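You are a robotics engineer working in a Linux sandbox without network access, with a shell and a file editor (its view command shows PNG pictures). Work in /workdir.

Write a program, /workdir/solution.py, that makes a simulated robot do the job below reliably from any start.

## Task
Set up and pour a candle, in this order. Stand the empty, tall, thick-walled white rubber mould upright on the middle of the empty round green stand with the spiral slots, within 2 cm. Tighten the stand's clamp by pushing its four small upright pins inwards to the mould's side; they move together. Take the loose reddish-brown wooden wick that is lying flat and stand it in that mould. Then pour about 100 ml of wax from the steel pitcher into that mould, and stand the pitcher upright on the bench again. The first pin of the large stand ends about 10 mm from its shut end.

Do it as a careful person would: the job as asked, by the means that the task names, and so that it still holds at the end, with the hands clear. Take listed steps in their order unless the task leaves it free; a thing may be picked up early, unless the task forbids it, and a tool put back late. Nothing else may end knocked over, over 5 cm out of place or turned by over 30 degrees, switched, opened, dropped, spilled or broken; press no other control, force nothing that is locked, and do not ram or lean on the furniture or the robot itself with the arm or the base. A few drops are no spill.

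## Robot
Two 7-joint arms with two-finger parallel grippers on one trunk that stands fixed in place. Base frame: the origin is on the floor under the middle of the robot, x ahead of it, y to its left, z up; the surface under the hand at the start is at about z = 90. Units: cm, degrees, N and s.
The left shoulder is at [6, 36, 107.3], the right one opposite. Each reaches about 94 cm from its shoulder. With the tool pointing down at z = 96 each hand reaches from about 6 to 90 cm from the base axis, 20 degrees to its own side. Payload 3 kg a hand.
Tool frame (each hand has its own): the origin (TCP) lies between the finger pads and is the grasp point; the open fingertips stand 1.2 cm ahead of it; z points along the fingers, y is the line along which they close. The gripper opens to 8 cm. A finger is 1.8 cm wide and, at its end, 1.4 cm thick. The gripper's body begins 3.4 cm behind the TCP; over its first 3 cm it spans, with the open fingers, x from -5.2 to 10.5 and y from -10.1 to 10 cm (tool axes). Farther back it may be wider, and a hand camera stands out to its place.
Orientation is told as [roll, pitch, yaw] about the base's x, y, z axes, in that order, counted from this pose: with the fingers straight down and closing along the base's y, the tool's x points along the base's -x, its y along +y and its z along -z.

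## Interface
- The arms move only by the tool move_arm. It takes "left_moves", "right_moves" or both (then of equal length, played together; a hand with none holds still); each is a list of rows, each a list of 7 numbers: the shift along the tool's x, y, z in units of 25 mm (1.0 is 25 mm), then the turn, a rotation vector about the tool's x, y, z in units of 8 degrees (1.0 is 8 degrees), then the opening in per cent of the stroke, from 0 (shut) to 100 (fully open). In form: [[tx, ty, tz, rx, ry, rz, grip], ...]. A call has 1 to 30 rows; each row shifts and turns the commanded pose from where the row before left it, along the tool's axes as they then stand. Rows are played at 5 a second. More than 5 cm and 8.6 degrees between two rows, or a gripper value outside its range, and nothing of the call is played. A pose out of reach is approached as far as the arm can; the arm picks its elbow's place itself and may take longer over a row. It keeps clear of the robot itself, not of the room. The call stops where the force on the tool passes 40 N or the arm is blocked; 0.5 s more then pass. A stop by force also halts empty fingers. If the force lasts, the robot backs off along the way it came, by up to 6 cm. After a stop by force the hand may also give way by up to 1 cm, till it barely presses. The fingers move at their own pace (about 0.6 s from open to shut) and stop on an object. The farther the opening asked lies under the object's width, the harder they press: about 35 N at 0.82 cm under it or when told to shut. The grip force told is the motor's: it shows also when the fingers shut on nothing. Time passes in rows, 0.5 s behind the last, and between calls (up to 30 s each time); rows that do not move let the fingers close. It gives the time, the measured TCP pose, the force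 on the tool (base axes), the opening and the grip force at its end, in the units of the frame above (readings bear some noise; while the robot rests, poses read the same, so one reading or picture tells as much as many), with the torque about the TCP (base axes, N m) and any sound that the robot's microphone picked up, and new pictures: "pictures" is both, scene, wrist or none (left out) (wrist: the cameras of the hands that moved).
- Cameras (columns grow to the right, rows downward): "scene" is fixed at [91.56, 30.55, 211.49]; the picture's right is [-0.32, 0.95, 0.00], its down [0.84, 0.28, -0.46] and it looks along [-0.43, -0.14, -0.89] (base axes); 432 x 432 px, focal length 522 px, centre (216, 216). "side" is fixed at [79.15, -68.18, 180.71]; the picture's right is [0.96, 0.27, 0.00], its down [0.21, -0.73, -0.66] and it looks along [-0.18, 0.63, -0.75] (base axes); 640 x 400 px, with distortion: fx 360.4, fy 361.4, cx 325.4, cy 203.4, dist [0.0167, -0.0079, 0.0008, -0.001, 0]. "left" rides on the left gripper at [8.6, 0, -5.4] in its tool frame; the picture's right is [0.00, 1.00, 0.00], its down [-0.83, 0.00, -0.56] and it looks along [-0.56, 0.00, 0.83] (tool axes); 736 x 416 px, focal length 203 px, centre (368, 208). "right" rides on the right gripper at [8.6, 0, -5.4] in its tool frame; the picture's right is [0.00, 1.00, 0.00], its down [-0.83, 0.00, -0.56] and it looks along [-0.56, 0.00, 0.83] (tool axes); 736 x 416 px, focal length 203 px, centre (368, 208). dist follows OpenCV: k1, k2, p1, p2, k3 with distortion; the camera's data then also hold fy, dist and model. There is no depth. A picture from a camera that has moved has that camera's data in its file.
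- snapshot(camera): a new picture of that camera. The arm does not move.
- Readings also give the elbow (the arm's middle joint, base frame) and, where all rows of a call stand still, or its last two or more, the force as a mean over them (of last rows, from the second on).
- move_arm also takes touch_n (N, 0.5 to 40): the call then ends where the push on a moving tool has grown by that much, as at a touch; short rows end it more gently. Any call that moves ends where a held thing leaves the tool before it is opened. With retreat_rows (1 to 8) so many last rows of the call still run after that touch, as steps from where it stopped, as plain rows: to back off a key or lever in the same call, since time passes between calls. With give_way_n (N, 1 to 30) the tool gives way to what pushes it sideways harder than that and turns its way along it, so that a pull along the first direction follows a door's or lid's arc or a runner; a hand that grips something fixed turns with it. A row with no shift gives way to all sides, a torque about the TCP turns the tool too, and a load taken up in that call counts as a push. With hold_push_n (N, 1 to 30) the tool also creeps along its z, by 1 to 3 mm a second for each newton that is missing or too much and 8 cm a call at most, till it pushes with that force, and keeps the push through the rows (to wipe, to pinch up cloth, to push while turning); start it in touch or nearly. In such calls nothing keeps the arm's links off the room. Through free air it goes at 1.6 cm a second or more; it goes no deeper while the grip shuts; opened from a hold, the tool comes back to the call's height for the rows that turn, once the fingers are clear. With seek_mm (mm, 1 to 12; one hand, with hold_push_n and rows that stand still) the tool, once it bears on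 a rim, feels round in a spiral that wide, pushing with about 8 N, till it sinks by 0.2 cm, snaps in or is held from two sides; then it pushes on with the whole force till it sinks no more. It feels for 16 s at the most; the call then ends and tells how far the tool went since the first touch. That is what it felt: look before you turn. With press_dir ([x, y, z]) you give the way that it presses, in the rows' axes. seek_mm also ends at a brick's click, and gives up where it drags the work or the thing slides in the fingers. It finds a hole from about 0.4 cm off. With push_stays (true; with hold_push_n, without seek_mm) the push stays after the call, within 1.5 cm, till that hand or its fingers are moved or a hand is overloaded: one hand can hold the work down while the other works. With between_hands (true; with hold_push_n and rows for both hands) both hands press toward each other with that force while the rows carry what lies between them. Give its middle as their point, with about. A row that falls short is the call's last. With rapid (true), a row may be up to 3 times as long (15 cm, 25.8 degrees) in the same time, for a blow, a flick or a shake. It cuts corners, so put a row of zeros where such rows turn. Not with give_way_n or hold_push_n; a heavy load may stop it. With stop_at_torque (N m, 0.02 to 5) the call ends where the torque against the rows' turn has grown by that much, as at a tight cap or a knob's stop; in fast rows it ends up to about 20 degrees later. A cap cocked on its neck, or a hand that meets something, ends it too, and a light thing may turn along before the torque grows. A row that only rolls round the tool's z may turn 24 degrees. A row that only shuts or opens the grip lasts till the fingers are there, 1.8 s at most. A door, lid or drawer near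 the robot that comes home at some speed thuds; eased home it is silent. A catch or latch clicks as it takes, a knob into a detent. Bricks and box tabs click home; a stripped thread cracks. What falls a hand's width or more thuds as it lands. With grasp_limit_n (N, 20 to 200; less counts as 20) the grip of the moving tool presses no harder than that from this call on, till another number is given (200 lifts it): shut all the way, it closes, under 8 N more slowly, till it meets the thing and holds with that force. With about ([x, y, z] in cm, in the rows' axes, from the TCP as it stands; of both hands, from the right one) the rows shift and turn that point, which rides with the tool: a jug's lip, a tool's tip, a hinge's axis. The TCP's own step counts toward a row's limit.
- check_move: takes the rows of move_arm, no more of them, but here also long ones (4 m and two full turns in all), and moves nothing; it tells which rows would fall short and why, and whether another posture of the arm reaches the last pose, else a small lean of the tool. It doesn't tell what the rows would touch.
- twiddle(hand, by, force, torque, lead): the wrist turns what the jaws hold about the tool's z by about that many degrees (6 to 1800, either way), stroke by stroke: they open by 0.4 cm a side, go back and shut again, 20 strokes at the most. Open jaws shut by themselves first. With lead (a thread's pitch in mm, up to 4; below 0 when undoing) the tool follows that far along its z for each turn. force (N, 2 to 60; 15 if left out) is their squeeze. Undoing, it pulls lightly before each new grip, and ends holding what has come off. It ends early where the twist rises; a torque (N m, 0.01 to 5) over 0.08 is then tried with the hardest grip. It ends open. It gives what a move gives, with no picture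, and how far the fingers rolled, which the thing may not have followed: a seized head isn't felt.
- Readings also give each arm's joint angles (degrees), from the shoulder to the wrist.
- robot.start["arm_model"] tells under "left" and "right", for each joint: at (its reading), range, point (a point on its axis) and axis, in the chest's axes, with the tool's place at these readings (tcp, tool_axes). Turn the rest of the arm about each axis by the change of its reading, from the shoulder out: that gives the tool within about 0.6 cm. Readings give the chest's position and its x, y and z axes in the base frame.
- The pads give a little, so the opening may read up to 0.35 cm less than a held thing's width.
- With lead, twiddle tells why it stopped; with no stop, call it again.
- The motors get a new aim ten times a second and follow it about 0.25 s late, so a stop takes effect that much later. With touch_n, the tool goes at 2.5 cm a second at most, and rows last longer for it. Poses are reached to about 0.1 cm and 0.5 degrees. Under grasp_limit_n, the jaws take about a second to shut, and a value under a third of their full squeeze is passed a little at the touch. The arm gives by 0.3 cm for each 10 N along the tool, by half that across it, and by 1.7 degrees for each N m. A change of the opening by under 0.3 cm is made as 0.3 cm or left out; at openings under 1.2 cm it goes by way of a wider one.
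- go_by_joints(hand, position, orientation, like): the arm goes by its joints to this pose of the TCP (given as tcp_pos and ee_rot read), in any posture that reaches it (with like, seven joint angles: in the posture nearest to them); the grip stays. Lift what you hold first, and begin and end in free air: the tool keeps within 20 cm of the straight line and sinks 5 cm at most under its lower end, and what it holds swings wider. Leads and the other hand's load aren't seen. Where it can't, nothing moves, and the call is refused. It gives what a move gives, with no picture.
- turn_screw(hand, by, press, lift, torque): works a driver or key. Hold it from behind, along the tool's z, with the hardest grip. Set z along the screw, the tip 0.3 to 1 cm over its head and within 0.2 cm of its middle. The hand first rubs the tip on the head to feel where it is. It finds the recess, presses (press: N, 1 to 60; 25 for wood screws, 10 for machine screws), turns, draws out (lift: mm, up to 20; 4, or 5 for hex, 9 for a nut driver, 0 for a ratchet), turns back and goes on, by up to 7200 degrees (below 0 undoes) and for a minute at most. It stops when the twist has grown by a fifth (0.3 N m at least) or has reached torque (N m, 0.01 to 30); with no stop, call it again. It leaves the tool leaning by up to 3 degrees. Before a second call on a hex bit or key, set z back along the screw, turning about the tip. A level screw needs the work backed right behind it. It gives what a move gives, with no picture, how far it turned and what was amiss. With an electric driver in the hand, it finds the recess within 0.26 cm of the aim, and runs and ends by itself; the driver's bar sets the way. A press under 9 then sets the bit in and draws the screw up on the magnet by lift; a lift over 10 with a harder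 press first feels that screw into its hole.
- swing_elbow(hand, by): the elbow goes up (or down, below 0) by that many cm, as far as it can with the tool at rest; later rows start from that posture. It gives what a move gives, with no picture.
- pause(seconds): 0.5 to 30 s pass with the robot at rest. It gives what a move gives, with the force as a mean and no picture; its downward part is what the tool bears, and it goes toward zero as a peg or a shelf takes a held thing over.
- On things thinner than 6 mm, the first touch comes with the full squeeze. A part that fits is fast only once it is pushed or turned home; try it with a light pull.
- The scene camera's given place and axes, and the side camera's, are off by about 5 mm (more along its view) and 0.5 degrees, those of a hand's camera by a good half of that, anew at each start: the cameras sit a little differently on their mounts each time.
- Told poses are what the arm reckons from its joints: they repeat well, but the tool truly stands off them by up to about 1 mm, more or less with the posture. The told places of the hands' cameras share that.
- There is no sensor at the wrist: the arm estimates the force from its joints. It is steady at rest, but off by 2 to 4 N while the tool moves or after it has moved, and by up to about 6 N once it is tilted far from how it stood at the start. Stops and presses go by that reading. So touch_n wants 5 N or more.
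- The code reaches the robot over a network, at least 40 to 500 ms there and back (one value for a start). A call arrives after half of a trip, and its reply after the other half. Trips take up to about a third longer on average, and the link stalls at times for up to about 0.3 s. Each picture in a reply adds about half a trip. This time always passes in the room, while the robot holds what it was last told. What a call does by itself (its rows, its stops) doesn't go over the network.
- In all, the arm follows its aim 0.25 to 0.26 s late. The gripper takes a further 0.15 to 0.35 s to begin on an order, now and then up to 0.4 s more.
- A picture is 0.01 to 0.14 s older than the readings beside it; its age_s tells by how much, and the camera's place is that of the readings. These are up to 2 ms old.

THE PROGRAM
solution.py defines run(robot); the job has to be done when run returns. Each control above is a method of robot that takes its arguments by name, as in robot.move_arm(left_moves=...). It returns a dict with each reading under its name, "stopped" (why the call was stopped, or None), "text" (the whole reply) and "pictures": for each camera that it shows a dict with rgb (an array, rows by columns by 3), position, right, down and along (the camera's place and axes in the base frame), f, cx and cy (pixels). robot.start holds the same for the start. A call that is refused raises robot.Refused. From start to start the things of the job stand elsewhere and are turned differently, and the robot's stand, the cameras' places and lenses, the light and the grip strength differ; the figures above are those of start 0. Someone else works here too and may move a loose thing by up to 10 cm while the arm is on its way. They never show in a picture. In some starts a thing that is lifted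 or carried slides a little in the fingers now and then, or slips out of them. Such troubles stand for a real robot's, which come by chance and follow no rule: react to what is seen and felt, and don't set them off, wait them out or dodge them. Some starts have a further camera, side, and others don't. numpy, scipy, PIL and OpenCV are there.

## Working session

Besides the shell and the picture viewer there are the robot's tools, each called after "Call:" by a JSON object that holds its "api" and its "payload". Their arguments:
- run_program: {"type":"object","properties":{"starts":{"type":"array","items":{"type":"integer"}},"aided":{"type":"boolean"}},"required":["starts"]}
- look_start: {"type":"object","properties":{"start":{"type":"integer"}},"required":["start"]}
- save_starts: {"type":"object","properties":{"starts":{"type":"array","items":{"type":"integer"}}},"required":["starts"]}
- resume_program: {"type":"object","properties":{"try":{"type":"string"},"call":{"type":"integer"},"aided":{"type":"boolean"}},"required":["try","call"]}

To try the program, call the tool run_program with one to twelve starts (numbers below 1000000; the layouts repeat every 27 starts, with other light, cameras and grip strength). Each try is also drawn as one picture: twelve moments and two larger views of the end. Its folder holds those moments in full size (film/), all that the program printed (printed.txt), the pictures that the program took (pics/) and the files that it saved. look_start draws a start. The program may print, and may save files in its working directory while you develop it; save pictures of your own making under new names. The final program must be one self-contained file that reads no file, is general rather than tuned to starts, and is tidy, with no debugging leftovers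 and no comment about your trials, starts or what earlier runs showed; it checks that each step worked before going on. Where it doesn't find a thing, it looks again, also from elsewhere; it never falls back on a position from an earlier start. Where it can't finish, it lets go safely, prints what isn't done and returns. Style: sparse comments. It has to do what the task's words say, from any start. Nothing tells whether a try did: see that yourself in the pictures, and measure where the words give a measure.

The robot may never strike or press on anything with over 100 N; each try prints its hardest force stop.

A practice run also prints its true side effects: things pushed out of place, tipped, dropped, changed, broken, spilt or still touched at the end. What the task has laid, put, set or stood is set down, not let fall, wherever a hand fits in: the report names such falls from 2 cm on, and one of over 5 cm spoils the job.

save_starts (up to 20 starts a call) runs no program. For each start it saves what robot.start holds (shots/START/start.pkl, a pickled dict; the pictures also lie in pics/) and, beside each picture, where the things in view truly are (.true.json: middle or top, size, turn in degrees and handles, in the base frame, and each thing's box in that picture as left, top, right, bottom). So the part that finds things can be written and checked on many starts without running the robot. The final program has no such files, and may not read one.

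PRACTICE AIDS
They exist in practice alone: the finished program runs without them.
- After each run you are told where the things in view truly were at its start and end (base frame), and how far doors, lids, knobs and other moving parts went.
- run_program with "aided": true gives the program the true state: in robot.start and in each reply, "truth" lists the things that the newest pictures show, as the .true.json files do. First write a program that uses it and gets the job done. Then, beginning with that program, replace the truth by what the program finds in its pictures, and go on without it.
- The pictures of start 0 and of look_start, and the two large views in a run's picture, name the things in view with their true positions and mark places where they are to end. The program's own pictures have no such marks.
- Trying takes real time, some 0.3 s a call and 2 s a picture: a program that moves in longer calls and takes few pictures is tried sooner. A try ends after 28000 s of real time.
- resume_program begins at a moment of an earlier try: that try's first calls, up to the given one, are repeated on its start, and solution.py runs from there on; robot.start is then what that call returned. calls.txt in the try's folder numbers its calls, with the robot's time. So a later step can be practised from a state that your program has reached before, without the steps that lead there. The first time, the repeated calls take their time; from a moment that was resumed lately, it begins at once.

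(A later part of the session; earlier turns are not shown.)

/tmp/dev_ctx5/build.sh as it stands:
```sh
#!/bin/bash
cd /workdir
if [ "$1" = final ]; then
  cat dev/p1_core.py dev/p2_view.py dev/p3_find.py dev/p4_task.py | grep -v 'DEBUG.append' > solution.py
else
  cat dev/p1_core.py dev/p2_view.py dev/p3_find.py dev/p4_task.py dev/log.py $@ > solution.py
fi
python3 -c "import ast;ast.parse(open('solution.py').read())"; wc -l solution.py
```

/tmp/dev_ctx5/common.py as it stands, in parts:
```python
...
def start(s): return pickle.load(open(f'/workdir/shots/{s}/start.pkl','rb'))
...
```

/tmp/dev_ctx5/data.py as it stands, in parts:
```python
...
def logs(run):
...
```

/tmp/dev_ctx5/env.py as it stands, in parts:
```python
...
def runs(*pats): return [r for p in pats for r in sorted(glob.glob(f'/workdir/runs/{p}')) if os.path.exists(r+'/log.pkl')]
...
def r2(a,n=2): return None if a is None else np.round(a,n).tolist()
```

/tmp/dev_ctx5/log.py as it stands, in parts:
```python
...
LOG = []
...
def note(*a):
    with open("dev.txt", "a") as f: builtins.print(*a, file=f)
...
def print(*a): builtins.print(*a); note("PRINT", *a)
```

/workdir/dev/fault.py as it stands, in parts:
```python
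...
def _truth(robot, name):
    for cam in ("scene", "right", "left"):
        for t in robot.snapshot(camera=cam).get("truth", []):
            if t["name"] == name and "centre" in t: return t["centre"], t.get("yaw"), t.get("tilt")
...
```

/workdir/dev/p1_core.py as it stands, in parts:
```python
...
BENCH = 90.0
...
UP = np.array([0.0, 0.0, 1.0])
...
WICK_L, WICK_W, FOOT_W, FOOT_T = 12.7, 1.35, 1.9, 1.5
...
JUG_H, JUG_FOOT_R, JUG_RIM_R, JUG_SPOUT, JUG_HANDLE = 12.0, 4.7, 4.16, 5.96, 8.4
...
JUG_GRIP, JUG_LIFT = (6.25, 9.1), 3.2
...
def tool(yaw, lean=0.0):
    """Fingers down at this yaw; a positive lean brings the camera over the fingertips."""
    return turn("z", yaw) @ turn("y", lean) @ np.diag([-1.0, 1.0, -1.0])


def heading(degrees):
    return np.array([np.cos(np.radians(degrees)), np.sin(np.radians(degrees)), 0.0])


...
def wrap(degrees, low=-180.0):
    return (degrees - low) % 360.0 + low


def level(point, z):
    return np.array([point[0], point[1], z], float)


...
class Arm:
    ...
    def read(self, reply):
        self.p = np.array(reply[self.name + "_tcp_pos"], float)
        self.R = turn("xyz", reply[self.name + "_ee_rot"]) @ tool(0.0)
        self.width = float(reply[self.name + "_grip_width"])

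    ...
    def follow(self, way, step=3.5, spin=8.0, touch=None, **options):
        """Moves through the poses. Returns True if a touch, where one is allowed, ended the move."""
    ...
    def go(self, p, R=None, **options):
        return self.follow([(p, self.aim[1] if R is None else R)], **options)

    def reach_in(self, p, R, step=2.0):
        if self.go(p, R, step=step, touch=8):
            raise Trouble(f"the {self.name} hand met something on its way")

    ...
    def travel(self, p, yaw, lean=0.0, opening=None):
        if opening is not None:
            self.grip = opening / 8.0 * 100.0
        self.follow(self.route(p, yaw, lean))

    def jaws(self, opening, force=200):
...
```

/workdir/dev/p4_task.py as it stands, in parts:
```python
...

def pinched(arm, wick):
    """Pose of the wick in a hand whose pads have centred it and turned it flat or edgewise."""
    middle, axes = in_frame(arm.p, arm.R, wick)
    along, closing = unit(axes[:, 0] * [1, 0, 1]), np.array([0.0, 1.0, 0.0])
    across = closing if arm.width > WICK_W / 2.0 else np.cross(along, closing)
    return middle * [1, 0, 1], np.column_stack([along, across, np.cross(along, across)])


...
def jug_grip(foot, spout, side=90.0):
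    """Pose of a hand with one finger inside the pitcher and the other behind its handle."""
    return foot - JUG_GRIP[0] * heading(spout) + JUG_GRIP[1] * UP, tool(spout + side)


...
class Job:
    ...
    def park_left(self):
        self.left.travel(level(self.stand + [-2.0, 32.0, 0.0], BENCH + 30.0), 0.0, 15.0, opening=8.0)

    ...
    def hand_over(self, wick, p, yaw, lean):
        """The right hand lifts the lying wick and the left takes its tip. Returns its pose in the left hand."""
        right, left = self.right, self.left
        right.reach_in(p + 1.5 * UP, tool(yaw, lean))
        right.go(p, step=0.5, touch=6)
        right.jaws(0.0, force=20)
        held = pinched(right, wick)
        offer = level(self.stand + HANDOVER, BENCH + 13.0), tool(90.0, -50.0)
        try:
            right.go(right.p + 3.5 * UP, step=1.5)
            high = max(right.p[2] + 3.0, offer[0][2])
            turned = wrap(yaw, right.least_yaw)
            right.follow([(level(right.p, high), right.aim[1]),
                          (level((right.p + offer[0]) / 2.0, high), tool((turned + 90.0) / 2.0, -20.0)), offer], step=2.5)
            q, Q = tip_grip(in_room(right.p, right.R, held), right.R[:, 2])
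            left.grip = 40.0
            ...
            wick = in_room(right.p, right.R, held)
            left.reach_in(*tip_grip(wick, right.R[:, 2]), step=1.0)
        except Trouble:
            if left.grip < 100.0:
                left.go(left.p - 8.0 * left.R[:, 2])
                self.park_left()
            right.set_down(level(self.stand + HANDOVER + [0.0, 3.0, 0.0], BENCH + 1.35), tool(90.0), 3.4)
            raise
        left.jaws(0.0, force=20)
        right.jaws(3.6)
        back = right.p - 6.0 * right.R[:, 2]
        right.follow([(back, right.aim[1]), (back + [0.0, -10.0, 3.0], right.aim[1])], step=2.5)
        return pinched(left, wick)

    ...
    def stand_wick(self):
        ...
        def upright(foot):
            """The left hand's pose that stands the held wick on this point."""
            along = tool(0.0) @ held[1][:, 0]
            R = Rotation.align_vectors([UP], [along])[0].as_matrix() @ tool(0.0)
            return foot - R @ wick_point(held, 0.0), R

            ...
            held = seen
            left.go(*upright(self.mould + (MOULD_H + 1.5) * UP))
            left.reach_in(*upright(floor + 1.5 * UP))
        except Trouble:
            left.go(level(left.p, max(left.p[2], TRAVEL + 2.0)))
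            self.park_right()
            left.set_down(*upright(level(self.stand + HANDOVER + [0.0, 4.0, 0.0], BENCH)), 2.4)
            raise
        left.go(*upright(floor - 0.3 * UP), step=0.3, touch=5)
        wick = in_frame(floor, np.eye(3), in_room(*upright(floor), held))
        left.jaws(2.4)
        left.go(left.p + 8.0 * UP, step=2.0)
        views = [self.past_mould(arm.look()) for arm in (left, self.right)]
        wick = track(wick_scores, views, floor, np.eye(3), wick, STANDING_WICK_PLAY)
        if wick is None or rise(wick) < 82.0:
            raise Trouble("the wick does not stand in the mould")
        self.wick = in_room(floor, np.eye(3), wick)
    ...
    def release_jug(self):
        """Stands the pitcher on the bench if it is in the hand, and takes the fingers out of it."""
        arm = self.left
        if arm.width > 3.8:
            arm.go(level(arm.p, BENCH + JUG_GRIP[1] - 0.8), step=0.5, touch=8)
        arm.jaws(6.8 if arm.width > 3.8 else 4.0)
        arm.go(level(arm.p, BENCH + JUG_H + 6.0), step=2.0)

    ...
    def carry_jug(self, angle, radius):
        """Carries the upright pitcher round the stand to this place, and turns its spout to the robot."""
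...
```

View /workdir/view/a.png

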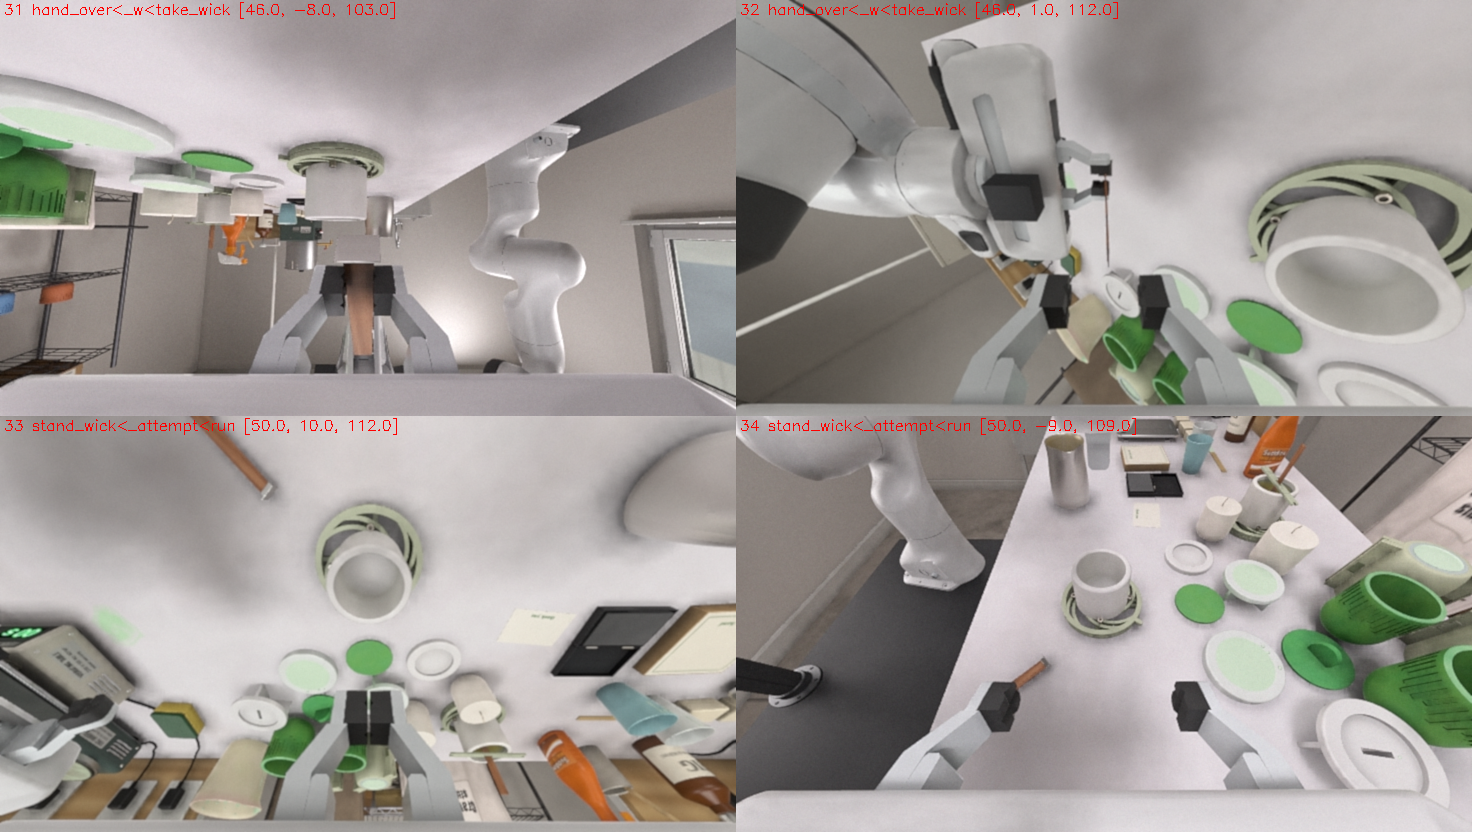

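```bash
cd /workdir; ls runs/025_start27/pics | grep -v json | tr '\n' ' ' | cut -c1-1500; echo; ls runs/025_start27/film; grep -n . runs/025_start27/calls.txt | sed -n 125,165p | cut -d: -f2 | tr '\n' ';'; python3 - <<'E'
exec(open('/workdir/dev/env.py').read())
L=logs('runs/025_start27')
for i in range(29,45): print(i,L[i-1]['file'].split('/')[-1],L[i-1]['width'],r2(L[i-1]['p']))
for r in runs('021_*','020_*'):
    print(r,[e['width'] for e in logs(r) if e['tag'].startswith('stand_wick') and e['arm']=='left'])
E
```

```text
000_left.png 000_right.png 000_scene.png 000_side.png 001_left.png 002_right.png 007_right.png 009_left.png 012_right.png 016_right.png 019_right.png 021_right.png 028_scene.png 035_right.png 039_right.png 041_right.png 048_scene.png 055_right.png 058_right.png 061_right.png 065_right.png 070_scene.png 081_right.png 084_right.png 086_right.png 092_scene.png 099_right.png 101_right.png 104_right.png 108_right.png 111_right.png 113_right.png 115_right.png 119_right.png 121_right.png 126_right.png 131_right.png 134_right.png 136_scene.png 145_right.png 146_left.png 157_left.png 158_right.png 169_left.png 173_right.png 176_right.png 179_right.png 181_right.png 186_scene.png 195_right.png 196_left.png 206_left.png 207_right.png 214_left.png 215_right.png 218_right.png 221_left.png 223_left.png 225_left.png 228_left.png 232_left.png 237_scene.png 246_right.png 250_left.png 252_left.png 254_left.png 258_left.png 262_scene.png 269_right.png 272_left.png 274_left.png 276_left.png 279_left.png 283_left.png 285_left.png 287_right.png 289_right.png 291_right.png 293_right.png 295_right.png 297_right.png 300_right.png 302_right.png 304_right.png 306_right.png 308_right.png 310_right.png 312_right.png 314_right.png 316_right.png 318_right.png 320_right.png 322_right.png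 324_right.png 327_right.png 329_right.png 331_right.png 333_right.png 335_right.png 337_right.png 339_right.png 341_right.png 343_right.png 350_left.png 353_right.png 

00_0s.png
01_35s.png
02_53s.png
03_85s.png
04_101s.png
05_149s.png
06_192s.png
07_274s.png
08_340s.png
09_447s.png
10_500s.png
11_568s.png
125 239.0 s move_arm;126 240.5 s move_arm;127 242.7 s move_arm;128 243.1 s snapshot;129 243.7 s snapshot;130 245.2 s move_arm;131 248.4 s move_arm;132 250.8 s move_arm;133 256.2 s move_arm;134 257.7 s move_arm;135 259.4 s move_arm;136 260.8 s move_arm;137 262.2 s move_arm;138 267.2 s move_arm;139 267.6 s snapshot;140 268.3 s check_move;141 274.4 s move_arm;142 274.8 s snapshot;143 275.5 s check_move;144 279.2 s move_arm;145 279.7 s snapshot;146 280.5 s check_move;147 283.6 s move_arm;148 284.0 s snapshot;149 288.2 s move_arm;150 288.6 s snapshot;151 290.3 s check_move;152 297.2 s move_arm;153 301.5 s move_arm;154 302.0 s snapshot;155 305.7 s move_arm;156 307.4 s move_arm;157 309.5 s move_arm;158 310.6 s move_arm;159 312.1 s move_arm;160 317.4 s move_arm;161 322.8 s move_arm;162 323.2 s snapshot;163 323.8 s snapshot;164 326.4 s move_arm;165 332.3 s move_arm;29 131_right.png 8.0 [43.79, -9.51, 109.98]
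30 134_right.png 3.4 [39.76, -1.34, 100.07]
31 145_right.png 1.36 [45.67, -8.49, 102.99]
32 146_left.png 3.22 [45.66, 0.87, 112.05]
33 157_left.png 0.08 [49.79, 10.38, 112.22]
34 158_right.png 8.0 [49.71, -9.46, 109.02]
35 169_left.png 8.0 [47.68, 42.4, 120.1]
36 173_right.png 8.0 [45.68, -13.51, 111.98]
37 176_right.png 8.0 [39.71, 2.48, 112.0]
38 179_right.png 8.0 [55.75, -7.56, 111.91]
39 181_right.png 8.0 [44.6, -4.98, 101.02]
40 195_right.png 1.36 [45.76, -8.58, 102.9]
41 196_left.png 3.2 [45.78, 0.74, 111.98]
42 206_left.png 0.08 [49.7, 10.43, 112.15]
43 207_right.png 8.0 [49.74, -9.5, 109.01]
44 214_left.png 2.38 [49.66, 10.41, 111.96]
/workdir/runs/021_start12 [0.07, 2.37]
/workdir/runs/021_start13 [0.03, 2.44]
/workdir/runs/021_start14 [0.05, 2.45]
/workdir/runs/021_start15 [0.07, 2.38]
/workdir/runs/021_start16 [0.04, 2.34]
/workdir/runs/021_start17 [0.04, 2.44]
/workdir/runs/021_start18 [0.03, 2.43]
/workdir/runs/021_start19 [0.08, 2.38]
/workdir/runs/020_start7 [0.06, 2.34]
/workdir/runs/020_start8 [0.06, 2.37]
/workdir/runs/020_start9 [0.06, 2.38]
```

```bash
cd /workdir; grep snapshot runs/025_start27/calls.txt | awk '{print NR": "$0}' | sed -n 33,42p; ls runs/025_start27/pics | grep -v json | grep -v 000_ | awk '{print NR": "$0}' | sed -n 33,42p; sed -n 108,130p runs/025_start27/calls.txt | tr '\n' ';'
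```

```text
33: 105 193.5 s snapshot
34: 108 197.7 s snapshot
35: 110 198.8 s snapshot
36: 118 218.4 s snapshot
37: 119 219.1 s snapshot
38: 128 243.1 s snapshot
39: 129 243.7 s snapshot
40: 139 267.6 s snapshot
41: 142 274.8 s snapshot
42: 145 279.7 s snapshot
33: 131_right.png
34: 134_right.png
35: 136_scene.png
36: 145_right.png
37: 146_left.png
38: 157_left.png
39: 158_right.png
40: 169_left.png
41: 173_right.png
42: 176_right.png
108 197.7 s snapshot;109 198.4 s check_move;110 198.8 s snapshot;111 202.8 s move_arm;112 204.3 s move_arm;113 206.4 s move_arm;114 207.6 s move_arm;115 209.1 s move_arm;116 212.2 s move_arm;117 218.0 s move_arm;118 218.4 s snapshot;119 219.1 s snapshot;120 221.6 s move_arm;121 224.2 s move_arm;122 225.7 s move_arm;123 228.2 s move_arm;124 232.1 s move_arm;125 239.0 s move_arm;126 240.5 s move_arm;127 242.7 s move_arm;128 243.1 s snapshot;129 243.7 s snapshot;130 245.2 s move_arm;
```

```bash
cd /workdir; cat > solution.py <<'E'
def run(robot):
    for cam in ("left", "right", "side"):
        try: r = robot.snapshot(camera=cam)
        except Exception as e: continue
        print(cam, [(t["centre"], t.get("tilt")) for t in r.get("truth", []) if t["name"] == "spare wooden wick"])
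    s = robot.start
    print({k: s[k] for k in s if k.endswith(("tcp_pos", "grip_width", "gripper_force", "_force"))}, s.get("stopped"), s["text"][-300:])
E
```

```text
(no output)
```

Call:
{"api": "resume_program", "payload": {"try": "025_start27", "call": 124, "aided": true}}

```text
start 27: the program ran to its end; ended at 234 s after 3 calls; force stops 0; side effects: none; picture: runs/026_start27/film.png
truly, at the start (base frame, cm): spare candle mould middle [60.6, -15.2, 93.5], turned 174.0 degrees; large centring stand top [50.0, 10.0, 91.5], turned -95.0 degrees; first pin of the large stand middle [50.0, 4.3, 91.9], slid to -0.5 (shut -0.6, open 1.9); spare wooden wick middle [40.0, 2.4, 90.4], turned 0.0 degrees; steel pouring pitcher middle [41.4, 45.1, 96.0], turned -75.0 degrees; bench casting area top [68.5, 10.0, 90.0], turned -90.0 degrees; third pin of the large stand middle [50.0, 15.6, 91.9], slid to -0.5 (shut -0.6, open 1.9); vibrating plate middle [67.0, -46.0, 98.9], slid to 0.0 (shut -0.2, open 0.5); fourth pin of the large stand middle [44.4, 10.0, 91.9], slid to -0.5 (shut -0.6, open 1.9); second pin of the large stand middle [55.6, 9.9, 91.9], slid to -0.5 (shut -0.6, open 1.9); large stand spiral plate middle [50.0, 9.9, 91.2], turned to -14.0 degrees (shut -14.0, open 51.0); large centring stand middle [50.0, 10.0, 90.4], turned -90.0 degrees; thank-you card middle [60.5, 37.5, 90.0], turned -96.0 degrees; small flat lid mould middle [67.3, 22.0, 90.5], turned -90.0 degrees; vibrator switch middle [57.5, -47.0, 92.9], turned to -0.0 degrees (shut 0.0, open 50.0); vibrating table middle [67.0, -46.0, 93.5], turned -90.0 degrees
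truly, at the end (base frame, cm): spare candle mould middle [49.7, 10.4, 95.0], turned -51.0 degrees; large centring stand top [49.7, 10.4, 91.5], turned -70.0 degrees; spare wooden wick middle [37.0, -4.5, 90.4], turned 130.0 degrees; steel pouring pitcher middle [41.4, 45.1, 96.0], turned -75.0 degrees; bench casting area top [68.5, 10.0, 90.0], turned -90.0 degrees; fourth pin of the large stand middle [45.1, 10.6, 91.9], slid to 0.45 (shut -0.6, open 1.9); large stand spiral plate middle [49.8, 10.4, 91.2], turned to 12.5 degrees (shut -14.0, open 51.0); large centring stand middle [49.7, 10.4, 90.4], turned -92.0 degrees; flat pot lid middle [66.8, 10.5, 90.3], turned -90.0 degrees; small flat lid mould middle [67.3, 22.0, 90.5], turned -90.0 degrees; flat disc casting middle [70.2, -0.9, 91.2], turned -90.0 degrees; large flat lid mould middle [70.2, -0.9, 90.7], turned -90.0 degrees; knobbed disc casting middle [75.6, 13.2, 92.2], turned -66.0 degrees; small finned lid mould middle [75.6, 13.2, 91.7], turned -66.0 degrees; vibrating plate middle [67.0, -46.0, 98.9], slid to 0.0 (shut -0.2, open 0.5); vibrating table middle [67.0, -46.0, 93.5], turned -90.0 degrees
truly, parts that move: first pin of the large stand slides from -6 (shut) to 19 (open) mm: -5 at the start, -5 to 4.5 on the way, 4.5 at the end; third pin of the large stand slides from -6 (shut) to 19 (open) mm: -5 at the start, -5 to 4.5 on the way, 4.5 at the end; vibrating plate slides from -2 (shut) to 5 (open) mm: 0 at the start, 0 to 0 on the way, 0 at the end; fourth pin of the large stand slides from -6 (shut) to 19 (open) mm: -5 at the start, -5 to 4.5 on the way, 4.5 at the end; second pin of the large stand slides from -6 (shut) to 19 (open) mm: -5 at the start, -5 to 4.5 on the way, 4.5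 at the end; large stand spiral plate turns from -14 (shut) to 51 (open) degrees: -14 at the start, -14 to 12.5 on the way, 12.5 at the end; vibrator switch turns from 0 (shut) to 50 (open) degrees: -0 at the start, -0 to -0 on the way, -0 at the end; ink pad lid turns from 0 (shut) to 180 (open) degrees: 180 at the start, 180 to 180 on the way, 180 at the end
left [([37.0, -4.5, 90.4], 93)]
right [([37.0, -4.5, 90.4], 93)]
side [([37.0, -4.5, 90.4], 93)]
{'left_tcp_pos': [49.77, 10.37, 112.22], 'left_force': [-0.5, -1.0, -2.6], 'left_grip_width': 0.08, 'left_gripper_force': 0.0, 'right_tcp_pos': [45.72, -23.18, 109.81], 'right_force': [0.4, -1.3, 0.7], 'right_grip_width': 3.64, 'right_gripper_force': 0.1} None ight_gripper_force: 0.1
right_joint angles: [21.1, -25.3, -19.9, 146.7, 47.8, 64.2, -111.9]
right_elbow: [0.91, -40.98, 139.19]
left joints allow a turn about the tool's z of: [240.0, -90.0]
chest position: [-0.01, -0.02, 107.29]
chest axes: [[1.0, 0.0, 0.0], [0.0, 1.0, 0.0001], [0.0, -0.0001, 1.0]]
```

```bash
cd /workdir; cat dev/p1_core.py > solution.py; cat >> solution.py <<'E'
def run(robot):
    L, R = Arm(robot, "left"), Arm(robot, "right")
    def show(tag):
        o = []
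        for cam in ("left", "right"):
            r = robot.snapshot(camera=cam)
            o += [(t["centre"], t.get("tilt"), t.get("yaw")) for t in r.get("truth", []) if t["name"] == "spare wooden wick"]
        print(tag, o[:1], L.p, L.width, R.p, R.width)
    show("start")
    L.grip = 0.0
    R.jaws(3.6); show("right open")
    back = R.p - 6.0 * R.R[:, 2]
    R.follow([(back, R.aim[1]), (back + [0.0, -10.0, 3.0], R.aim[1])], step=2.5); show("right back")
    print(robot.start["text"])
E
```

```text
(no output)
```

Call:
{"api": "resume_program", "payload": {"try": "025_start27", "call": 121, "aided": true}}

```text
start 27: the program ran to its end; ended at 232 s after 8 calls; force stops 0; side effects: spare wick is still touched; picture: runs/027_start27/film.png
truly, at the start (base frame, cm): spare candle mould middle [60.6, -15.2, 93.5], turned 174.0 degrees; large centring stand top [50.0, 10.0, 91.5], turned -95.0 degrees; first pin of the large stand middle [50.0, 4.3, 91.9], slid to -0.5 (shut -0.6, open 1.9); spare wooden wick middle [40.0, 2.4, 90.4], turned 0.0 degrees; steel pouring pitcher middle [41.4, 45.1, 96.0], turned -75.0 degrees; bench casting area top [68.5, 10.0, 90.0], turned -90.0 degrees; third pin of the large stand middle [50.0, 15.6, 91.9], slid to -0.5 (shut -0.6, open 1.9); vibrating plate middle [67.0, -46.0, 98.9], slid to 0.0 (shut -0.2, open 0.5); fourth pin of the large stand middle [44.4, 10.0, 91.9], slid to -0.5 (shut -0.6, open 1.9); second pin of the large stand middle [55.6, 9.9, 91.9], slid to -0.5 (shut -0.6, open 1.9); large stand spiral plate middle [50.0, 9.9, 91.2], turned to -14.0 degrees (shut -14.0, open 51.0); large centring stand middle [50.0, 10.0, 90.4], turned -90.0 degrees; thank-you card middle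 [60.5, 37.5, 90.0], turned -96.0 degrees; small flat lid mould middle [67.3, 22.0, 90.5], turned -90.0 degrees; vibrator switch middle [57.5, -47.0, 92.9], turned to -0.0 degrees (shut 0.0, open 50.0); vibrating table middle [67.0, -46.0, 93.5], turned -90.0 degrees
truly, at the end (base frame, cm): spare candle mould middle [49.7, 10.4, 95.0], turned -51.0 degrees; large centring stand top [49.7, 10.4, 91.5], turned -70.0 degrees; first pin of the large stand middle [49.6, 5.7, 91.9], slid to 0.45 (shut -0.6, open 1.9); spare wooden wick middle [45.7, -5.2, 105.2], turned 1.0 degrees; steel pouring pitcher middle [41.4, 45.1, 96.0], turned -75.0 degrees; bench casting area top [68.5, 10.0, 90.0], turned -90.0 degrees; fourth pin of the large stand middle [45.1, 10.6, 91.9], slid to 0.45 (shut -0.6, open 1.9); large stand spiral plate middle [49.8, 10.4, 91.2], turned to 12.5 degrees (shut -14.0, open 51.0); large centring stand middle [49.7, 10.4, 90.4], turned -92.0 degrees; flat disc casting middle [70.2, -0.9, 91.2], turned -90.0 degrees; flat pot lid middle [66.8, 10.5, 90.3], turned -90.0 degrees; large flat lid mould middle [70.2, -0.9, 90.7], turned -90.0 degrees; vibrator switch middle [57.5, -47.0, 92.9], turned to -0.0 degrees (shut 0.0, open 50.0); vibrating plate middle [67.0, -46.0, 98.9], slid to 0.0 (shut -0.2, open 0.5); vibrating table middle [67.0, -46.0, 93.5], turned -90.0 degrees; vibration dial middle [57.7, -52.2, 93.4], turned to 0.0 degrees (shut 0.0, open 120.0)
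truly, parts that move: first pin of the large stand slides from -6 (shut) to 19 (open) mm: -5 at the start, -5 to 4.5 on the way, 4.5 at the end; third pin of the large stand slides from -6 (shut) to 19 (open) mm: -5 at the start, -5 to 4.5 on the way, 4.5 at the end; vibrating plate slides from -2 (shut) to 5 (open) mm: 0 at the start, 0 to 0 on the way, 0 at the end; fourth pin of the large stand slides from -6 (shut) to 19 (open) mm: -5 at the start, -5 to 4.5 on the way, 4.5 at the end; second pin of the large stand slides from -6 (shut) to 19 (open) mm: -5 at the start, -5 to 4.5 on the way, 4.5 at the end; large stand spiral plate turns from -14 (shut) to 51 (open) degrees: -14 at the start, -14 to 12.5 on the way, 12.5 at the end; vibrator switch turns from 0 (shut) to 50 (open) degrees: -0 at the start, -0 to -0 on the way, -0 at the end; ink pad lid turns from 0 (shut) to 180 (open) degrees: 180 at the start, 180 to 180 on the way, 180 at the end
start [([45.7, -5.2, 105.3], 43, 1.0)] [ 45.62  -1.16 109.57] 0.08 [ 45.67  -8.53 102.99] 1.36
right open [([45.7, -5.3, 105.2], 43, 1.0)] [ 45.62  -1.16 109.57] 0.08 [ 45.67  -8.53 102.99] 3.64
right back [([45.7, -5.3, 105.2], 43, 1.0)] [ 45.62  -1.16 109.57] 0.08 [ 45.75 -23.16 109.81] 3.64
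time: 224.2
left_tcp_pos: [45.62, -1.16, 109.57]
left_ee_rot: [-43.1, -0.2, 0.6]
left_force: [-0.3, 0.3, -0.9]
left_mean force: [-0.29, 0.27, -0.92]
left_moment: [-0.15, 0.11, 0.18]
left_grip_width: 0.08
left_gripper_force: 0.5
left_joint angles: [23.8, -11.0, 12.8, 135.1, 58.7, 42.3, -3.3]
left_elbow: [6.98, 33.6, 139.9]
right_tcp_pos: [45.67, -8.53, 102.99]
right_ee_rot: [-0.2, -50.2, 90.3]
right_force: [0.7, -2.2, 0.4]
right_mean force: [0.66, -2.16, 0.35]
right_moment: [0.23, 0.0, -0.1]
right_grip_width: 1.36
right_gripper_force: 19.1
right_joint angles: [33.7, -12.3, -9.3, 146.0, 69.1, 46.3, -116.9]
right_elbow: [7.7, -36.4, 139.89]
left joints allow a turn about the tool's z of: [200.0, -120.0]
chest position: [-0.01, -0.01, 107.29]
chest axes: [[1.0, 0.0, 0.0], [0.0, 1.0, 0.0], [0.0, 0.0, 1.0]]
```

```bash
cd /workdir; cat dev/p1_core.py > solution.py; cat >> solution.py <<'E'
def run(robot):
    def grip(g, limit, n=1):
        r = robot.move_arm(left_moves=[[0.0] * 6 + [g]] * n, **({"grasp_limit_n": limit} if limit else {}))
        print(g, limit, r["time"], r["left_grip_width"], r["left_gripper_force"], r["stopped"])
    for _ in range(3): grip(0, None, 3)
    grip(0, 20); grip(0, 200); grip(0, None, 3)
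    grip(40, 200); grip(0, 200); grip(0, None, 3); grip(0, None, 3)
    grip(40, 200); grip(0, 20); grip(0, None, 3); grip(0, 200); grip(0, None, 3)
    grip(40, 200); grip(0, 20); grip(0, None, 3); grip(0, 200); grip(0, None, 3)
E
```

```text
(no output)
```

Call:
{"api": "resume_program", "payload": {"try": "025_start27", "call": 121}}

```text
start 27: the program ran to its end; ended at 255 s after 20 calls; force stops 0; side effects: spare wick is still touched; picture: runs/028_start27/film.png
truly, at the start (base frame, cm): spare candle mould middle [60.6, -15.2, 93.5], turned 174.0 degrees; large centring stand top [50.0, 10.0, 91.5], turned -95.0 degrees; first pin of the large stand middle [50.0, 4.3, 91.9], slid to -0.5 (shut -0.6, open 1.9); spare wooden wick middle [40.0, 2.4, 90.4], turned 0.0 degrees; steel pouring pitcher middle [41.4, 45.1, 96.0], turned -75.0 degrees; bench casting area top [68.5, 10.0, 90.0], turned -90.0 degrees; third pin of the large stand middle [50.0, 15.6, 91.9], slid to -0.5 (shut -0.6, open 1.9); vibrating plate middle [67.0, -46.0, 98.9], slid to 0.0 (shut -0.2, open 0.5); fourth pin of the large stand middle [44.4, 10.0, 91.9], slid to -0.5 (shut -0.6, open 1.9); second pin of the large stand middle [55.6, 9.9, 91.9], slid to -0.5 (shut -0.6, open 1.9); large stand spiral plate middle [50.0, 9.9, 91.2], turned to -14.0 degrees (shut -14.0, open 51.0); large centring stand middle [50.0, 10.0, 90.4], turned -90.0 degrees; thank-you card middle [60.5, 37.5, 90.0], turned -96.0 degrees; small flat lid mould middle [67.3, 22.0, 90.5], turned -90.0 degrees; vibrator switch middle [57.5, -47.0, 92.9], turned to -0.0 degrees (shut 0.0, open 50.0); vibrating table middle [67.0, -46.0, 93.5], turned -90.0 degrees
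truly, at the end (base frame, cm): spare candle mould middle [49.7, 10.4, 95.0], turned -51.0 degrees; large centring stand top [49.7, 10.4, 91.5], turned -70.0 degrees; first pin of the large stand middle [49.6, 5.7, 91.9], slid to 0.45 (shut -0.6, open 1.9); spare wooden wick middle [45.7, -5.2, 105.3], turned 1.0 degrees; steel pouring pitcher middle [41.4, 45.1, 96.0], turned -75.0 degrees; bench casting area top [68.5, 10.0, 90.0], turned -90.0 degrees; fourth pin of the large stand middle [45.1, 10.6, 91.9], slid to 0.45 (shut -0.6, open 1.9); large stand spiral plate middle [49.8, 10.4, 91.2], turned to 12.5 degrees (shut -14.0, open 51.0); large centring stand middle [49.7, 10.4, 90.4], turned -92.0 degrees; second pin of the large stand middle [54.4, 10.3, 91.9], slid to 0.45 (shut -0.6, open 1.9); flat disc casting middle [70.2, -0.9, 91.2], turned -90.0 degrees; large flat lid mould middle [70.2, -0.9, 90.7], turned -90.0 degrees; flat pot lid middle [66.8, 10.5, 90.3], turned -90.0 degrees; large finned lid mould middle [79.3, -11.7, 92.0], turned -98.0 degrees; small flat lid mould middle [67.3, 22.0, 90.5], turned -90.0 degrees; knobbed disc casting middle [75.6, 13.2, 92.2], turned -66.0 degrees
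truly, parts that move: first pin of the large stand slides from -6 (shut) to 19 (open) mm: -5 at the start, -5 to 4.5 on the way, 4.5 at the end; third pin of the large stand slides from -6 (shut) to 19 (open) mm: -5 at the start, -5 to -5 on the way, -5 at the end; vibrating plate slides from -2 (shut) to 5 (open) mm: 0 at the start, 0 to 0 on the way, 0 at the end; fourth pin of the large stand slides from -6 (shut) to 19 (open) mm: -5 at the start, -5 to 4.5 on the way, 4.5 at the end; second pin of the large stand slides from -6 (shut) to 19 (open) mm: -5 at the start, -5 to 4.5 on the way, 4.5 at the end; large stand spiral plate turns from -14 (shut) to 51 (open) degrees: -14 at the start, -14 to 12.5 on the way, 12.5 at the end; vibrator switch turns from 0 (shut) to 50 (open) degrees: -0 at the start, -0 to -0 on the way, -0 at the end
0 None 225.7 0.08 0.3 None
0 None 227.2 0.08 0.1 None
0 None 228.7 0.08 0.2 None
0 20 229.8 0.08 0.2 None
0 200 231.0 0.08 0.3 None
0 None 232.5 0.08 0.2 None
40 200 233.9 3.18 0.1 None
0 200 235.5 0.0 39.6 None
0 None 237.0 0.0 39.8 None
0 None 238.5 0.0 40.2 None
40 200 240.4 3.2 0.0 None
0 20 242.7 0.06 2.9 None
0 None 244.2 0.06 2.5 None
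0 200 245.3 0.06 2.7 None
0 None 246.8 0.06 2.4 None
40 200 248.3 3.16 0.1 None
0 20 250.6 0.08 0.9 None
0 None 252.2 0.08 1.4 None
0 200 253.3 0.08 1.8 None
0 None 254.8 0.08 1.3 None
```

```bash
cd /workdir; python3 - <<'E'
def sub(f,a,b):
    s=open(f).read(); assert s.count(a)==1,(f,a,s.count(a)); open(f,'w').write(s.replace(a,b))
P4='dev/p4_task.py'
sub(P4,'''def pinched(arm, wick):
    """Pose of the wick in a hand whose pads have centred it and turned it flat or edgewise."""
''','''def pinch(arm, wick, by_faces=False):
    """Grips the wick, gently by its edges or firmly by its faces. Returns its pose, squared up between the pads."""
    if by_faces or arm.jaws(0.0, force=20) < WICK_W / 2.0:
        arm.jaws(1.6)
        arm.jaws(0.0)
''')
sub(P4,'''        right.jaws(0.0, force=20)
        held = pinched(right, wick)
''','''        held = pinch(right, wick)
''')
sub(P4,'''        left.jaws(0.0, force=20)
        right.jaws(3.6)
''','''        held = pinch(left, wick, by_faces=right.width > WICK_W / 2.0)
        right.jaws(3.6)
''')
sub(P4,'''step=2.5)
        return pinched(left, wick)''','''step=2.5)
        return held''')
sub(P4,'''        left.jaws(0.0, force=20)
        return pinched(left, wick)''','''        return pinch(left, wick)''')
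sub(P4,"left.go(*upright(floor - 0.3 * UP), step=0.3, touch=5)","left.go(*upright(floor - 0.2 * UP), step=0.25, touch=5)")
E
cat >> dev/log.py <<'E'
_read0 = Arm.read
def _r(self, reply):
    _read0(self, reply)
    self.force = reply.get(self.name + "_gripper_force")
    if reply.get("stopped"): note(f"[{len(LOG)}] stop", self.name, sys._getframe(3).f_code.co_name, r2(self.p), reply[self.name + "_force"], reply["stopped"][14:90])
Arm.read = _r
_jaws0 = Arm.jaws
def _j(self, opening, force=200):
    w = _jaws0(self, opening, force)
    if opening == 0: note(f"[{len(LOG)}] jaws", self.name, force, w, self.force)
    return w
Arm.jaws = _j
E
cat > /tmp/near.py <<'E'

_take0 = Job.take_jug
def _tj(self):
    if not getattr(self, "_moved", 0):
        self._moved = 1
        k = int(abs(self.robot.start["right_tcp_pos"][0]) * 100) % 3
        ang, rad, spout = NEAR[k]
        _take0(self); arm = self.left
        self.carry_jug(ang, 22.0)
        foot = level(self.mould + 22 * heading(ang), BENCH + JUG_LIFT)
        arm.follow([jug_grip(foot, s) for s in np.linspace(180, spout, 4)], step=1.5, spin=6.0)
        foot = level(self.mould + rad * heading(ang), BENCH + JUG_LIFT)
        # stand it further out, then slide it in by the rim
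        self.release_jug()
        foot = level(self.mould + 22 * heading(ang), BENCH)
        at = spout + 60; yaw = wrap(2.0 * (at + 90.0), -300.0) / 2.0
        p = foot + JUG_RIM_R * heading(at) + (JUG_H - 0.5) * UP
        arm.travel(p + 5.0 * UP, yaw, opening=2.6); arm.reach_in(p, tool(yaw)); arm.jaws(0.0)
        arm.go(p - (22 - rad) * heading(ang), step=0.8); arm.jaws(2.6); arm.go(arm.p + 8.0 * UP)
        note("FAULT near", NEAR[k], _truth(self.robot, "steel pouring pitcher"))
        self.park_left()
    return _take0(self)
Job.take_jug = _tj
_dj = Job.draw_jug_clear
def _d(self, foot, spout):
    r = _dj(self, foot, spout); note("PRINT drew", r2(foot), spout, "->", r2(r[0]), _truth(self.robot, "steel pouring pitcher")); return r
Job.draw_jug_clear = _d
E
cat > /tmp/cfg.py <<'E'
FAULTS={}; CHANCE={}; SEED=0; SKIP=(); NEAR=[(100,15,100),(140,14.5,125),(115,16,90)]
E
dev/build.sh /tmp/cfg.py dev/fault.py /tmp/near.py
```

```text
1452 solution.py
```

Call:
{"api": "run_program", "payload": {"starts": [29,30,31], "aided": true}}

```text
start 29: the program ran to its end; ended at 293 s after 196 calls; force stops 0; side effects: none; picture: runs/029_start29/film.png
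truly, at the start (base frame, cm): spare candle mould middle [62.7, -13.6, 93.5], turned -176.0 degrees; large centring stand top [55.0, 10.0, 91.5], turned -95.0 degrees; first pin of the large stand middle [55.0, 4.3, 91.9], slid to -0.5 (shut -0.6, open 1.9); spare wooden wick middle [45.0, 2.4, 90.4], turned 0.0 degrees; steel pouring pitcher middle [41.5, 30.2, 96.0], turned -21.0 degrees; bench casting area top [73.5, 10.0, 90.0], turned -90.0 degrees; vibrating plate middle [72.0, -46.0, 98.9], slid to 0.0 (shut -0.2, open 0.5); third pin of the large stand middle [55.0, 15.6, 91.9], slid to -0.5 (shut -0.6, open 1.9); fourth pin of the large stand middle [49.4, 10.0, 91.9], slid to -0.5 (shut -0.6, open 1.9); large stand spiral plate middle [55.0, 9.9, 91.2], turned to -14.0 degrees (shut -14.0, open 51.0); large centring stand middle [55.0, 10.0, 90.4], turned -90.0 degrees; vibrator switch middle [62.5, -47.0, 92.9], turned to -0.0 degrees (shut 0.0, open 50.0); vibrating table middle [72.0, -46.0, 93.5], turned -90.0 degrees; second pin of the large stand middle [60.6, 9.9, 91.9], slid to -0.5 (shut -0.6, open 1.9); thank-you card middle [65.5, 37.5, 90.0], turned -96.0 degrees; vibration dial middle [62.7, -52.2, 93.4], turned to 0.0 degrees (shut 0.0, open 120.0)
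truly, at the end (base frame, cm): spare candle mould middle [55.0, 10.5, 95.0], turned -60.0 degrees; large centring stand top [55.0, 10.5, 91.5], turned -68.0 degrees; first pin of the large stand middle [55.0, 5.8, 91.9], slid to 0.46 (shut -0.6, open 1.9); spare wooden wick middle [55.0, 10.6, 98.4], turned 0.0 degrees; steel pouring pitcher middle [52.1, 31.7, 96.0], turned -179.0 degrees; bench casting area top [73.5, 10.0, 90.0], turned -90.0 degrees; fourth pin of the large stand middle [50.4, 10.5, 91.9], slid to 0.46 (shut -0.6, open 1.9); second pin of the large stand middle [59.7, 10.5, 91.9], slid to 0.46 (shut -0.6, open 1.9); large stand spiral plate middle [55.1, 10.4, 91.2], turned to 12.7 degrees (shut -14.0, open 51.0); large centring stand middle [55.0, 10.5, 90.4], turned -90.0 degrees; flat disc casting middle [75.2, -0.9, 91.2], turned -90.0 degrees; large flat lid mould middle [75.2, -0.9, 90.7], turned -90.0 degrees; third pin of the large stand middle [55.1, 15.2, 91.9], slid to 0.46 (shut -0.6, open 1.9); flat pot lid middle [71.8, 10.5, 90.3], turned -90.0 degrees; ink pad middle [64.9, 50.5, 90.7], turned -90.0 degrees; thank-you card middle [65.5, 37.5, 90.0], turned -96.0 degrees
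truly, parts that move: first pin of the large stand slides from -6 (shut) to 19 (open) mm: -5 at the start, -5 to 4.6 on the way, 4.6 at the end; vibrating plate slides from -2 (shut) to 5 (open) mm: 0 at the start, 0 to 0 on the way, 0 at the end; third pin of the large stand slides from -6 (shut) to 19 (open) mm: -5 at the start, -5 to 4.6 on the way, 4.6 at the end; fourth pin of the large stand slides from -6 (shut) to 19 (open) mm: -5 at the start, -5 to 4.6 on the way, 4.6 at the end; large stand spiral plate turns from -14 (shut) to 51 (open) degrees: -14 at the start, -14 to 12.8 on the way, 12.7 at the end; vibrator switch turns from 0 (shut) to 50 (open) degrees: -0 at the start, -0 to -0 on the way, -0 at the end; second pin of the large stand slides from -6 (shut) to 19 (open) mm: -5 at the start, -5 to 4.6 on the way, 4.6 at the end; vibration dial turns from 0 (shut) to 120 (open) degrees: 0 at the start, 0 to 0 on the way, 0 at the end
Done; about 100 ml poured.

start 30: the program ran to its end; ended at 266 s after 181 calls; force stops 0; side effects: none; picture: runs/029_start30/film.png
truly, at the start (base frame, cm): spare candle mould middle [64.0, -17.0, 93.5], turned -90.0 degrees; large centring stand top [60.0, 5.0, 91.5], turned -95.0 degrees; first pin of the large stand middle [60.0, -0.7, 91.9], slid to -0.5 (shut -0.6, open 1.9); spare wooden wick middle [50.0, -2.6, 90.4], turned 0.0 degrees; steel pouring pitcher middle [53.5, 22.8, 96.0], turned 111.0 degrees; bench casting area top [78.5, 5.0, 90.0], turned -90.0 degrees; third pin of the large stand middle [60.0, 10.6, 91.9], slid to -0.5 (shut -0.6, open 1.9); fourth pin of the large stand middle [54.4, 5.0, 91.9], slid to -0.5 (shut -0.6, open 1.9); large stand spiral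 plate middle [60.0, 4.9, 91.2], turned to -14.0 degrees (shut -14.0, open 51.0); second pin of the large stand middle [65.6, 4.9, 91.9], slid to -0.5 (shut -0.6, open 1.9); large centring stand middle [60.0, 5.0, 90.4], turned -90.0 degrees; vibrating plate middle [77.0, -51.0, 98.9], slid to 0.0 (shut -0.2, open 0.5); thank-you card middle [70.5, 32.5, 90.0], turned -96.0 degrees; small flat lid mould middle [77.3, 17.0, 90.5], turned -90.0 degrees; vibrator switch middle [67.5, -52.0, 92.9], turned to -0.0 degrees (shut 0.0, open 50.0); small candle middle [83.8, 24.7, 93.3], turned 10.0 degrees
truly, at the end (base frame, cm): spare candle mould middle [60.1, 5.4, 95.0], turned 22.0 degrees; large centring stand top [60.0, 5.5, 91.5], turned -71.0 degrees; first pin of the large stand middle [60.0, 0.7, 91.9], slid to 0.37 (shut -0.6, open 1.9); spare wooden wick middle [59.9, 5.4, 98.4], turned 0.0 degrees; steel pouring pitcher middle [50.2, 23.4, 96.0], turned -176.0 degrees; bench casting area top [78.5, 5.0, 90.0], turned -90.0 degrees; second pin of the large stand middle [64.8, 5.5, 91.9], slid to 0.37 (shut -0.6, open 1.9); fourth pin of the large stand middle [55.3, 5.5, 91.9], slid to 0.37 (shut -0.6, open 1.9); large stand spiral plate middle [60.1, 5.4, 91.2], turned to 10.4 degrees (shut -14.0, open 51.0); large centring stand middle [60.0, 5.5, 90.4], turned -90.0 degrees; flat disc casting middle [80.2, -5.9, 91.2], turned -90.0 degrees; large flat lid mould middle [80.2, -5.9, 90.7], turned -90.0 degrees; third pin of the large stand middle [60.0, 10.3, 91.9], slid to 0.37 (shut -0.6, open 1.9); flat pot lid middle [76.8, 5.5, 90.3], turned -90.0 degrees; ink pad middle [69.9, 45.5, 90.7], turned -90.0 degrees; thank-you card middle [70.5, 32.5, 90.0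], turned -96.0 degrees
truly, parts that move: first pin of the large stand slides from -6 (shut) to 19 (open) mm: -5 at the start, -5 to 3.8 on the way, 3.7 at the end; third pin of the large stand slides from -6 (shut) to 19 (open) mm: -5 at the start, -5 to 3.8 on the way, 3.7 at the end; fourth pin of the large stand slides from -6 (shut) to 19 (open) mm: -5 at the start, -5 to 3.8 on the way, 3.7 at the end; large stand spiral plate turns from -14 (shut) to 51 (open) degrees: -14 at the start, -14 to 10.5 on the way, 10.4 at the end; second pin of the large stand slides from -6 (shut) to 19 (open) mm: -5 at the start, -5 to 3.8 on the way, 3.7 at the end; vibrating plate slides from -2 (shut) to 5 (open) mm: 0 at the start, 0 to 0 on the way, 0 at the end; vibrator switch turns from 0 (shut) to 50 (open) degrees: -0 at the start, -0 to -0 on the way, -0 at the end; ink pad lid turns from 0 (shut) to 180 (open) degrees: 180 at the start, 180 to 180 on the way, 180 at the end
Done; about 100 ml poured.

start 31: the program ran to its end; ended at 262 s after 182 calls; force stops 0; side effects: none; picture: runs/029_start31/film.png
truly, at the start (base frame, cm): spare candle mould middle [56.0, -11.1, 93.5], turned -87.0 degrees; large centring stand top [50.0, 10.0, 91.5], turned -95.0 degrees; first pin of the large stand middle [50.0, 4.3, 91.9], slid to -0.5 (shut -0.6, open 1.9); spare wooden wick middle [40.0, 2.4, 90.4], turned 0.0 degrees; steel pouring pitcher middle [39.3, 43.3, 96.0], turned 123.0 degrees; bench casting area top [68.5, 10.0, 90.0], turned -90.0 degrees; vibrating plate middle [67.0, -46.0, 98.9], slid to 0.0 (shut -0.2, open 0.5); third pin of the large stand middle [50.0, 15.6, 91.9], slid to -0.5 (shut -0.6, open 1.9); large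 finned lid mould middle [79.3, -11.7, 92.0], turned -98.0 degrees; fourth pin of the large stand middle [44.4, 10.0, 91.9], slid to -0.5 (shut -0.6, open 1.9); vibrating table middle [67.0, -46.0, 93.5], turned -90.0 degrees; large stand spiral plate middle [50.0, 9.9, 91.2], turned to -14.0 degrees (shut -14.0, open 51.0); second pin of the large stand middle [55.6, 9.9, 91.9], slid to -0.5 (shut -0.6, open 1.9); flat disc casting middle [70.2, -0.9, 91.2], turned -90.0 degrees; vibrator switch middle [57.5, -47.0, 92.9], turned to -0.0 degrees (shut 0.0, open 50.0); large centring stand middle [50.0, 10.0, 90.4], turned -90.0 degrees
truly, at the end (base frame, cm): spare candle mould middle [50.0, 10.4, 95.0], turned 27.0 degrees; large centring stand top [50.0, 10.4, 91.5], turned -68.0 degrees; first pin of the large stand middle [50.0, 5.7, 91.9], slid to 0.47 (shut -0.6, open 1.9); spare wooden wick middle [50.0, 10.4, 98.4], turned 0.0 degrees; steel pouring pitcher middle [47.5, 32.0, 96.0], turned 178.0 degrees; bench casting area top [68.5, 10.0, 90.0], turned -90.0 degrees; second pin of the large stand middle [54.7, 10.3, 91.9], slid to 0.47 (shut -0.6, open 1.9); fourth pin of the large stand middle [45.3, 10.4, 91.9], slid to 0.47 (shut -0.6, open 1.9); large stand spiral plate middle [50.1, 10.3, 91.2], turned to 13.0 degrees (shut -14.0, open 51.0); large centring stand middle [50.0, 10.4, 90.4], turned -90.0 degrees; flat disc casting middle [70.2, -0.9, 91.2], turned -90.0 degrees; large flat lid mould middle [70.2, -0.9, 90.7], turned -90.0 degrees; third pin of the large stand middle [50.0, 15.0, 91.9], slid to 0.47 (shut -0.6, open 1.9); flat pot lid middle [66.8, 10.5, 90.3], turned -90.0 degrees; ink pad middle [59.9, 50.5, 90.7], turned -90.0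 degrees; thank-you card middle [60.5, 37.5, 90.0], turned -96.0 degrees
truly, parts that move: first pin of the large stand slides from -6 (shut) to 19 (open) mm: -5 at the start, -5 to 4.7 on the way, 4.7 at the end; vibrating plate slides from -2 (shut) to 5 (open) mm: 0 at the start, 0 to 0 on the way, 0 at the end; third pin of the large stand slides from -6 (shut) to 19 (open) mm: -5 at the start, -5 to 4.7 on the way, 4.7 at the end; fourth pin of the large stand slides from -6 (shut) to 19 (open) mm: -5 at the start, -5 to 4.7 on the way, 4.7 at the end; large stand spiral plate turns from -14 (shut) to 51 (open) degrees: -14 at the start, -14 to 13 on the way, 13 at the end; second pin of the large stand slides from -6 (shut) to 19 (open) mm: -5 at the start, -5 to 4.7 on the way, 4.7 at the end; vibrator switch turns from 0 (shut) to 50 (open) degrees: -0 at the start, -0 to -0 on the way, -0 at the end; ink pad lid turns from 0 (shut) to 180 (open) degrees: 180 at the start, 180 to 180 on the way, 180 at the end
Done; about 100 ml poured.
```

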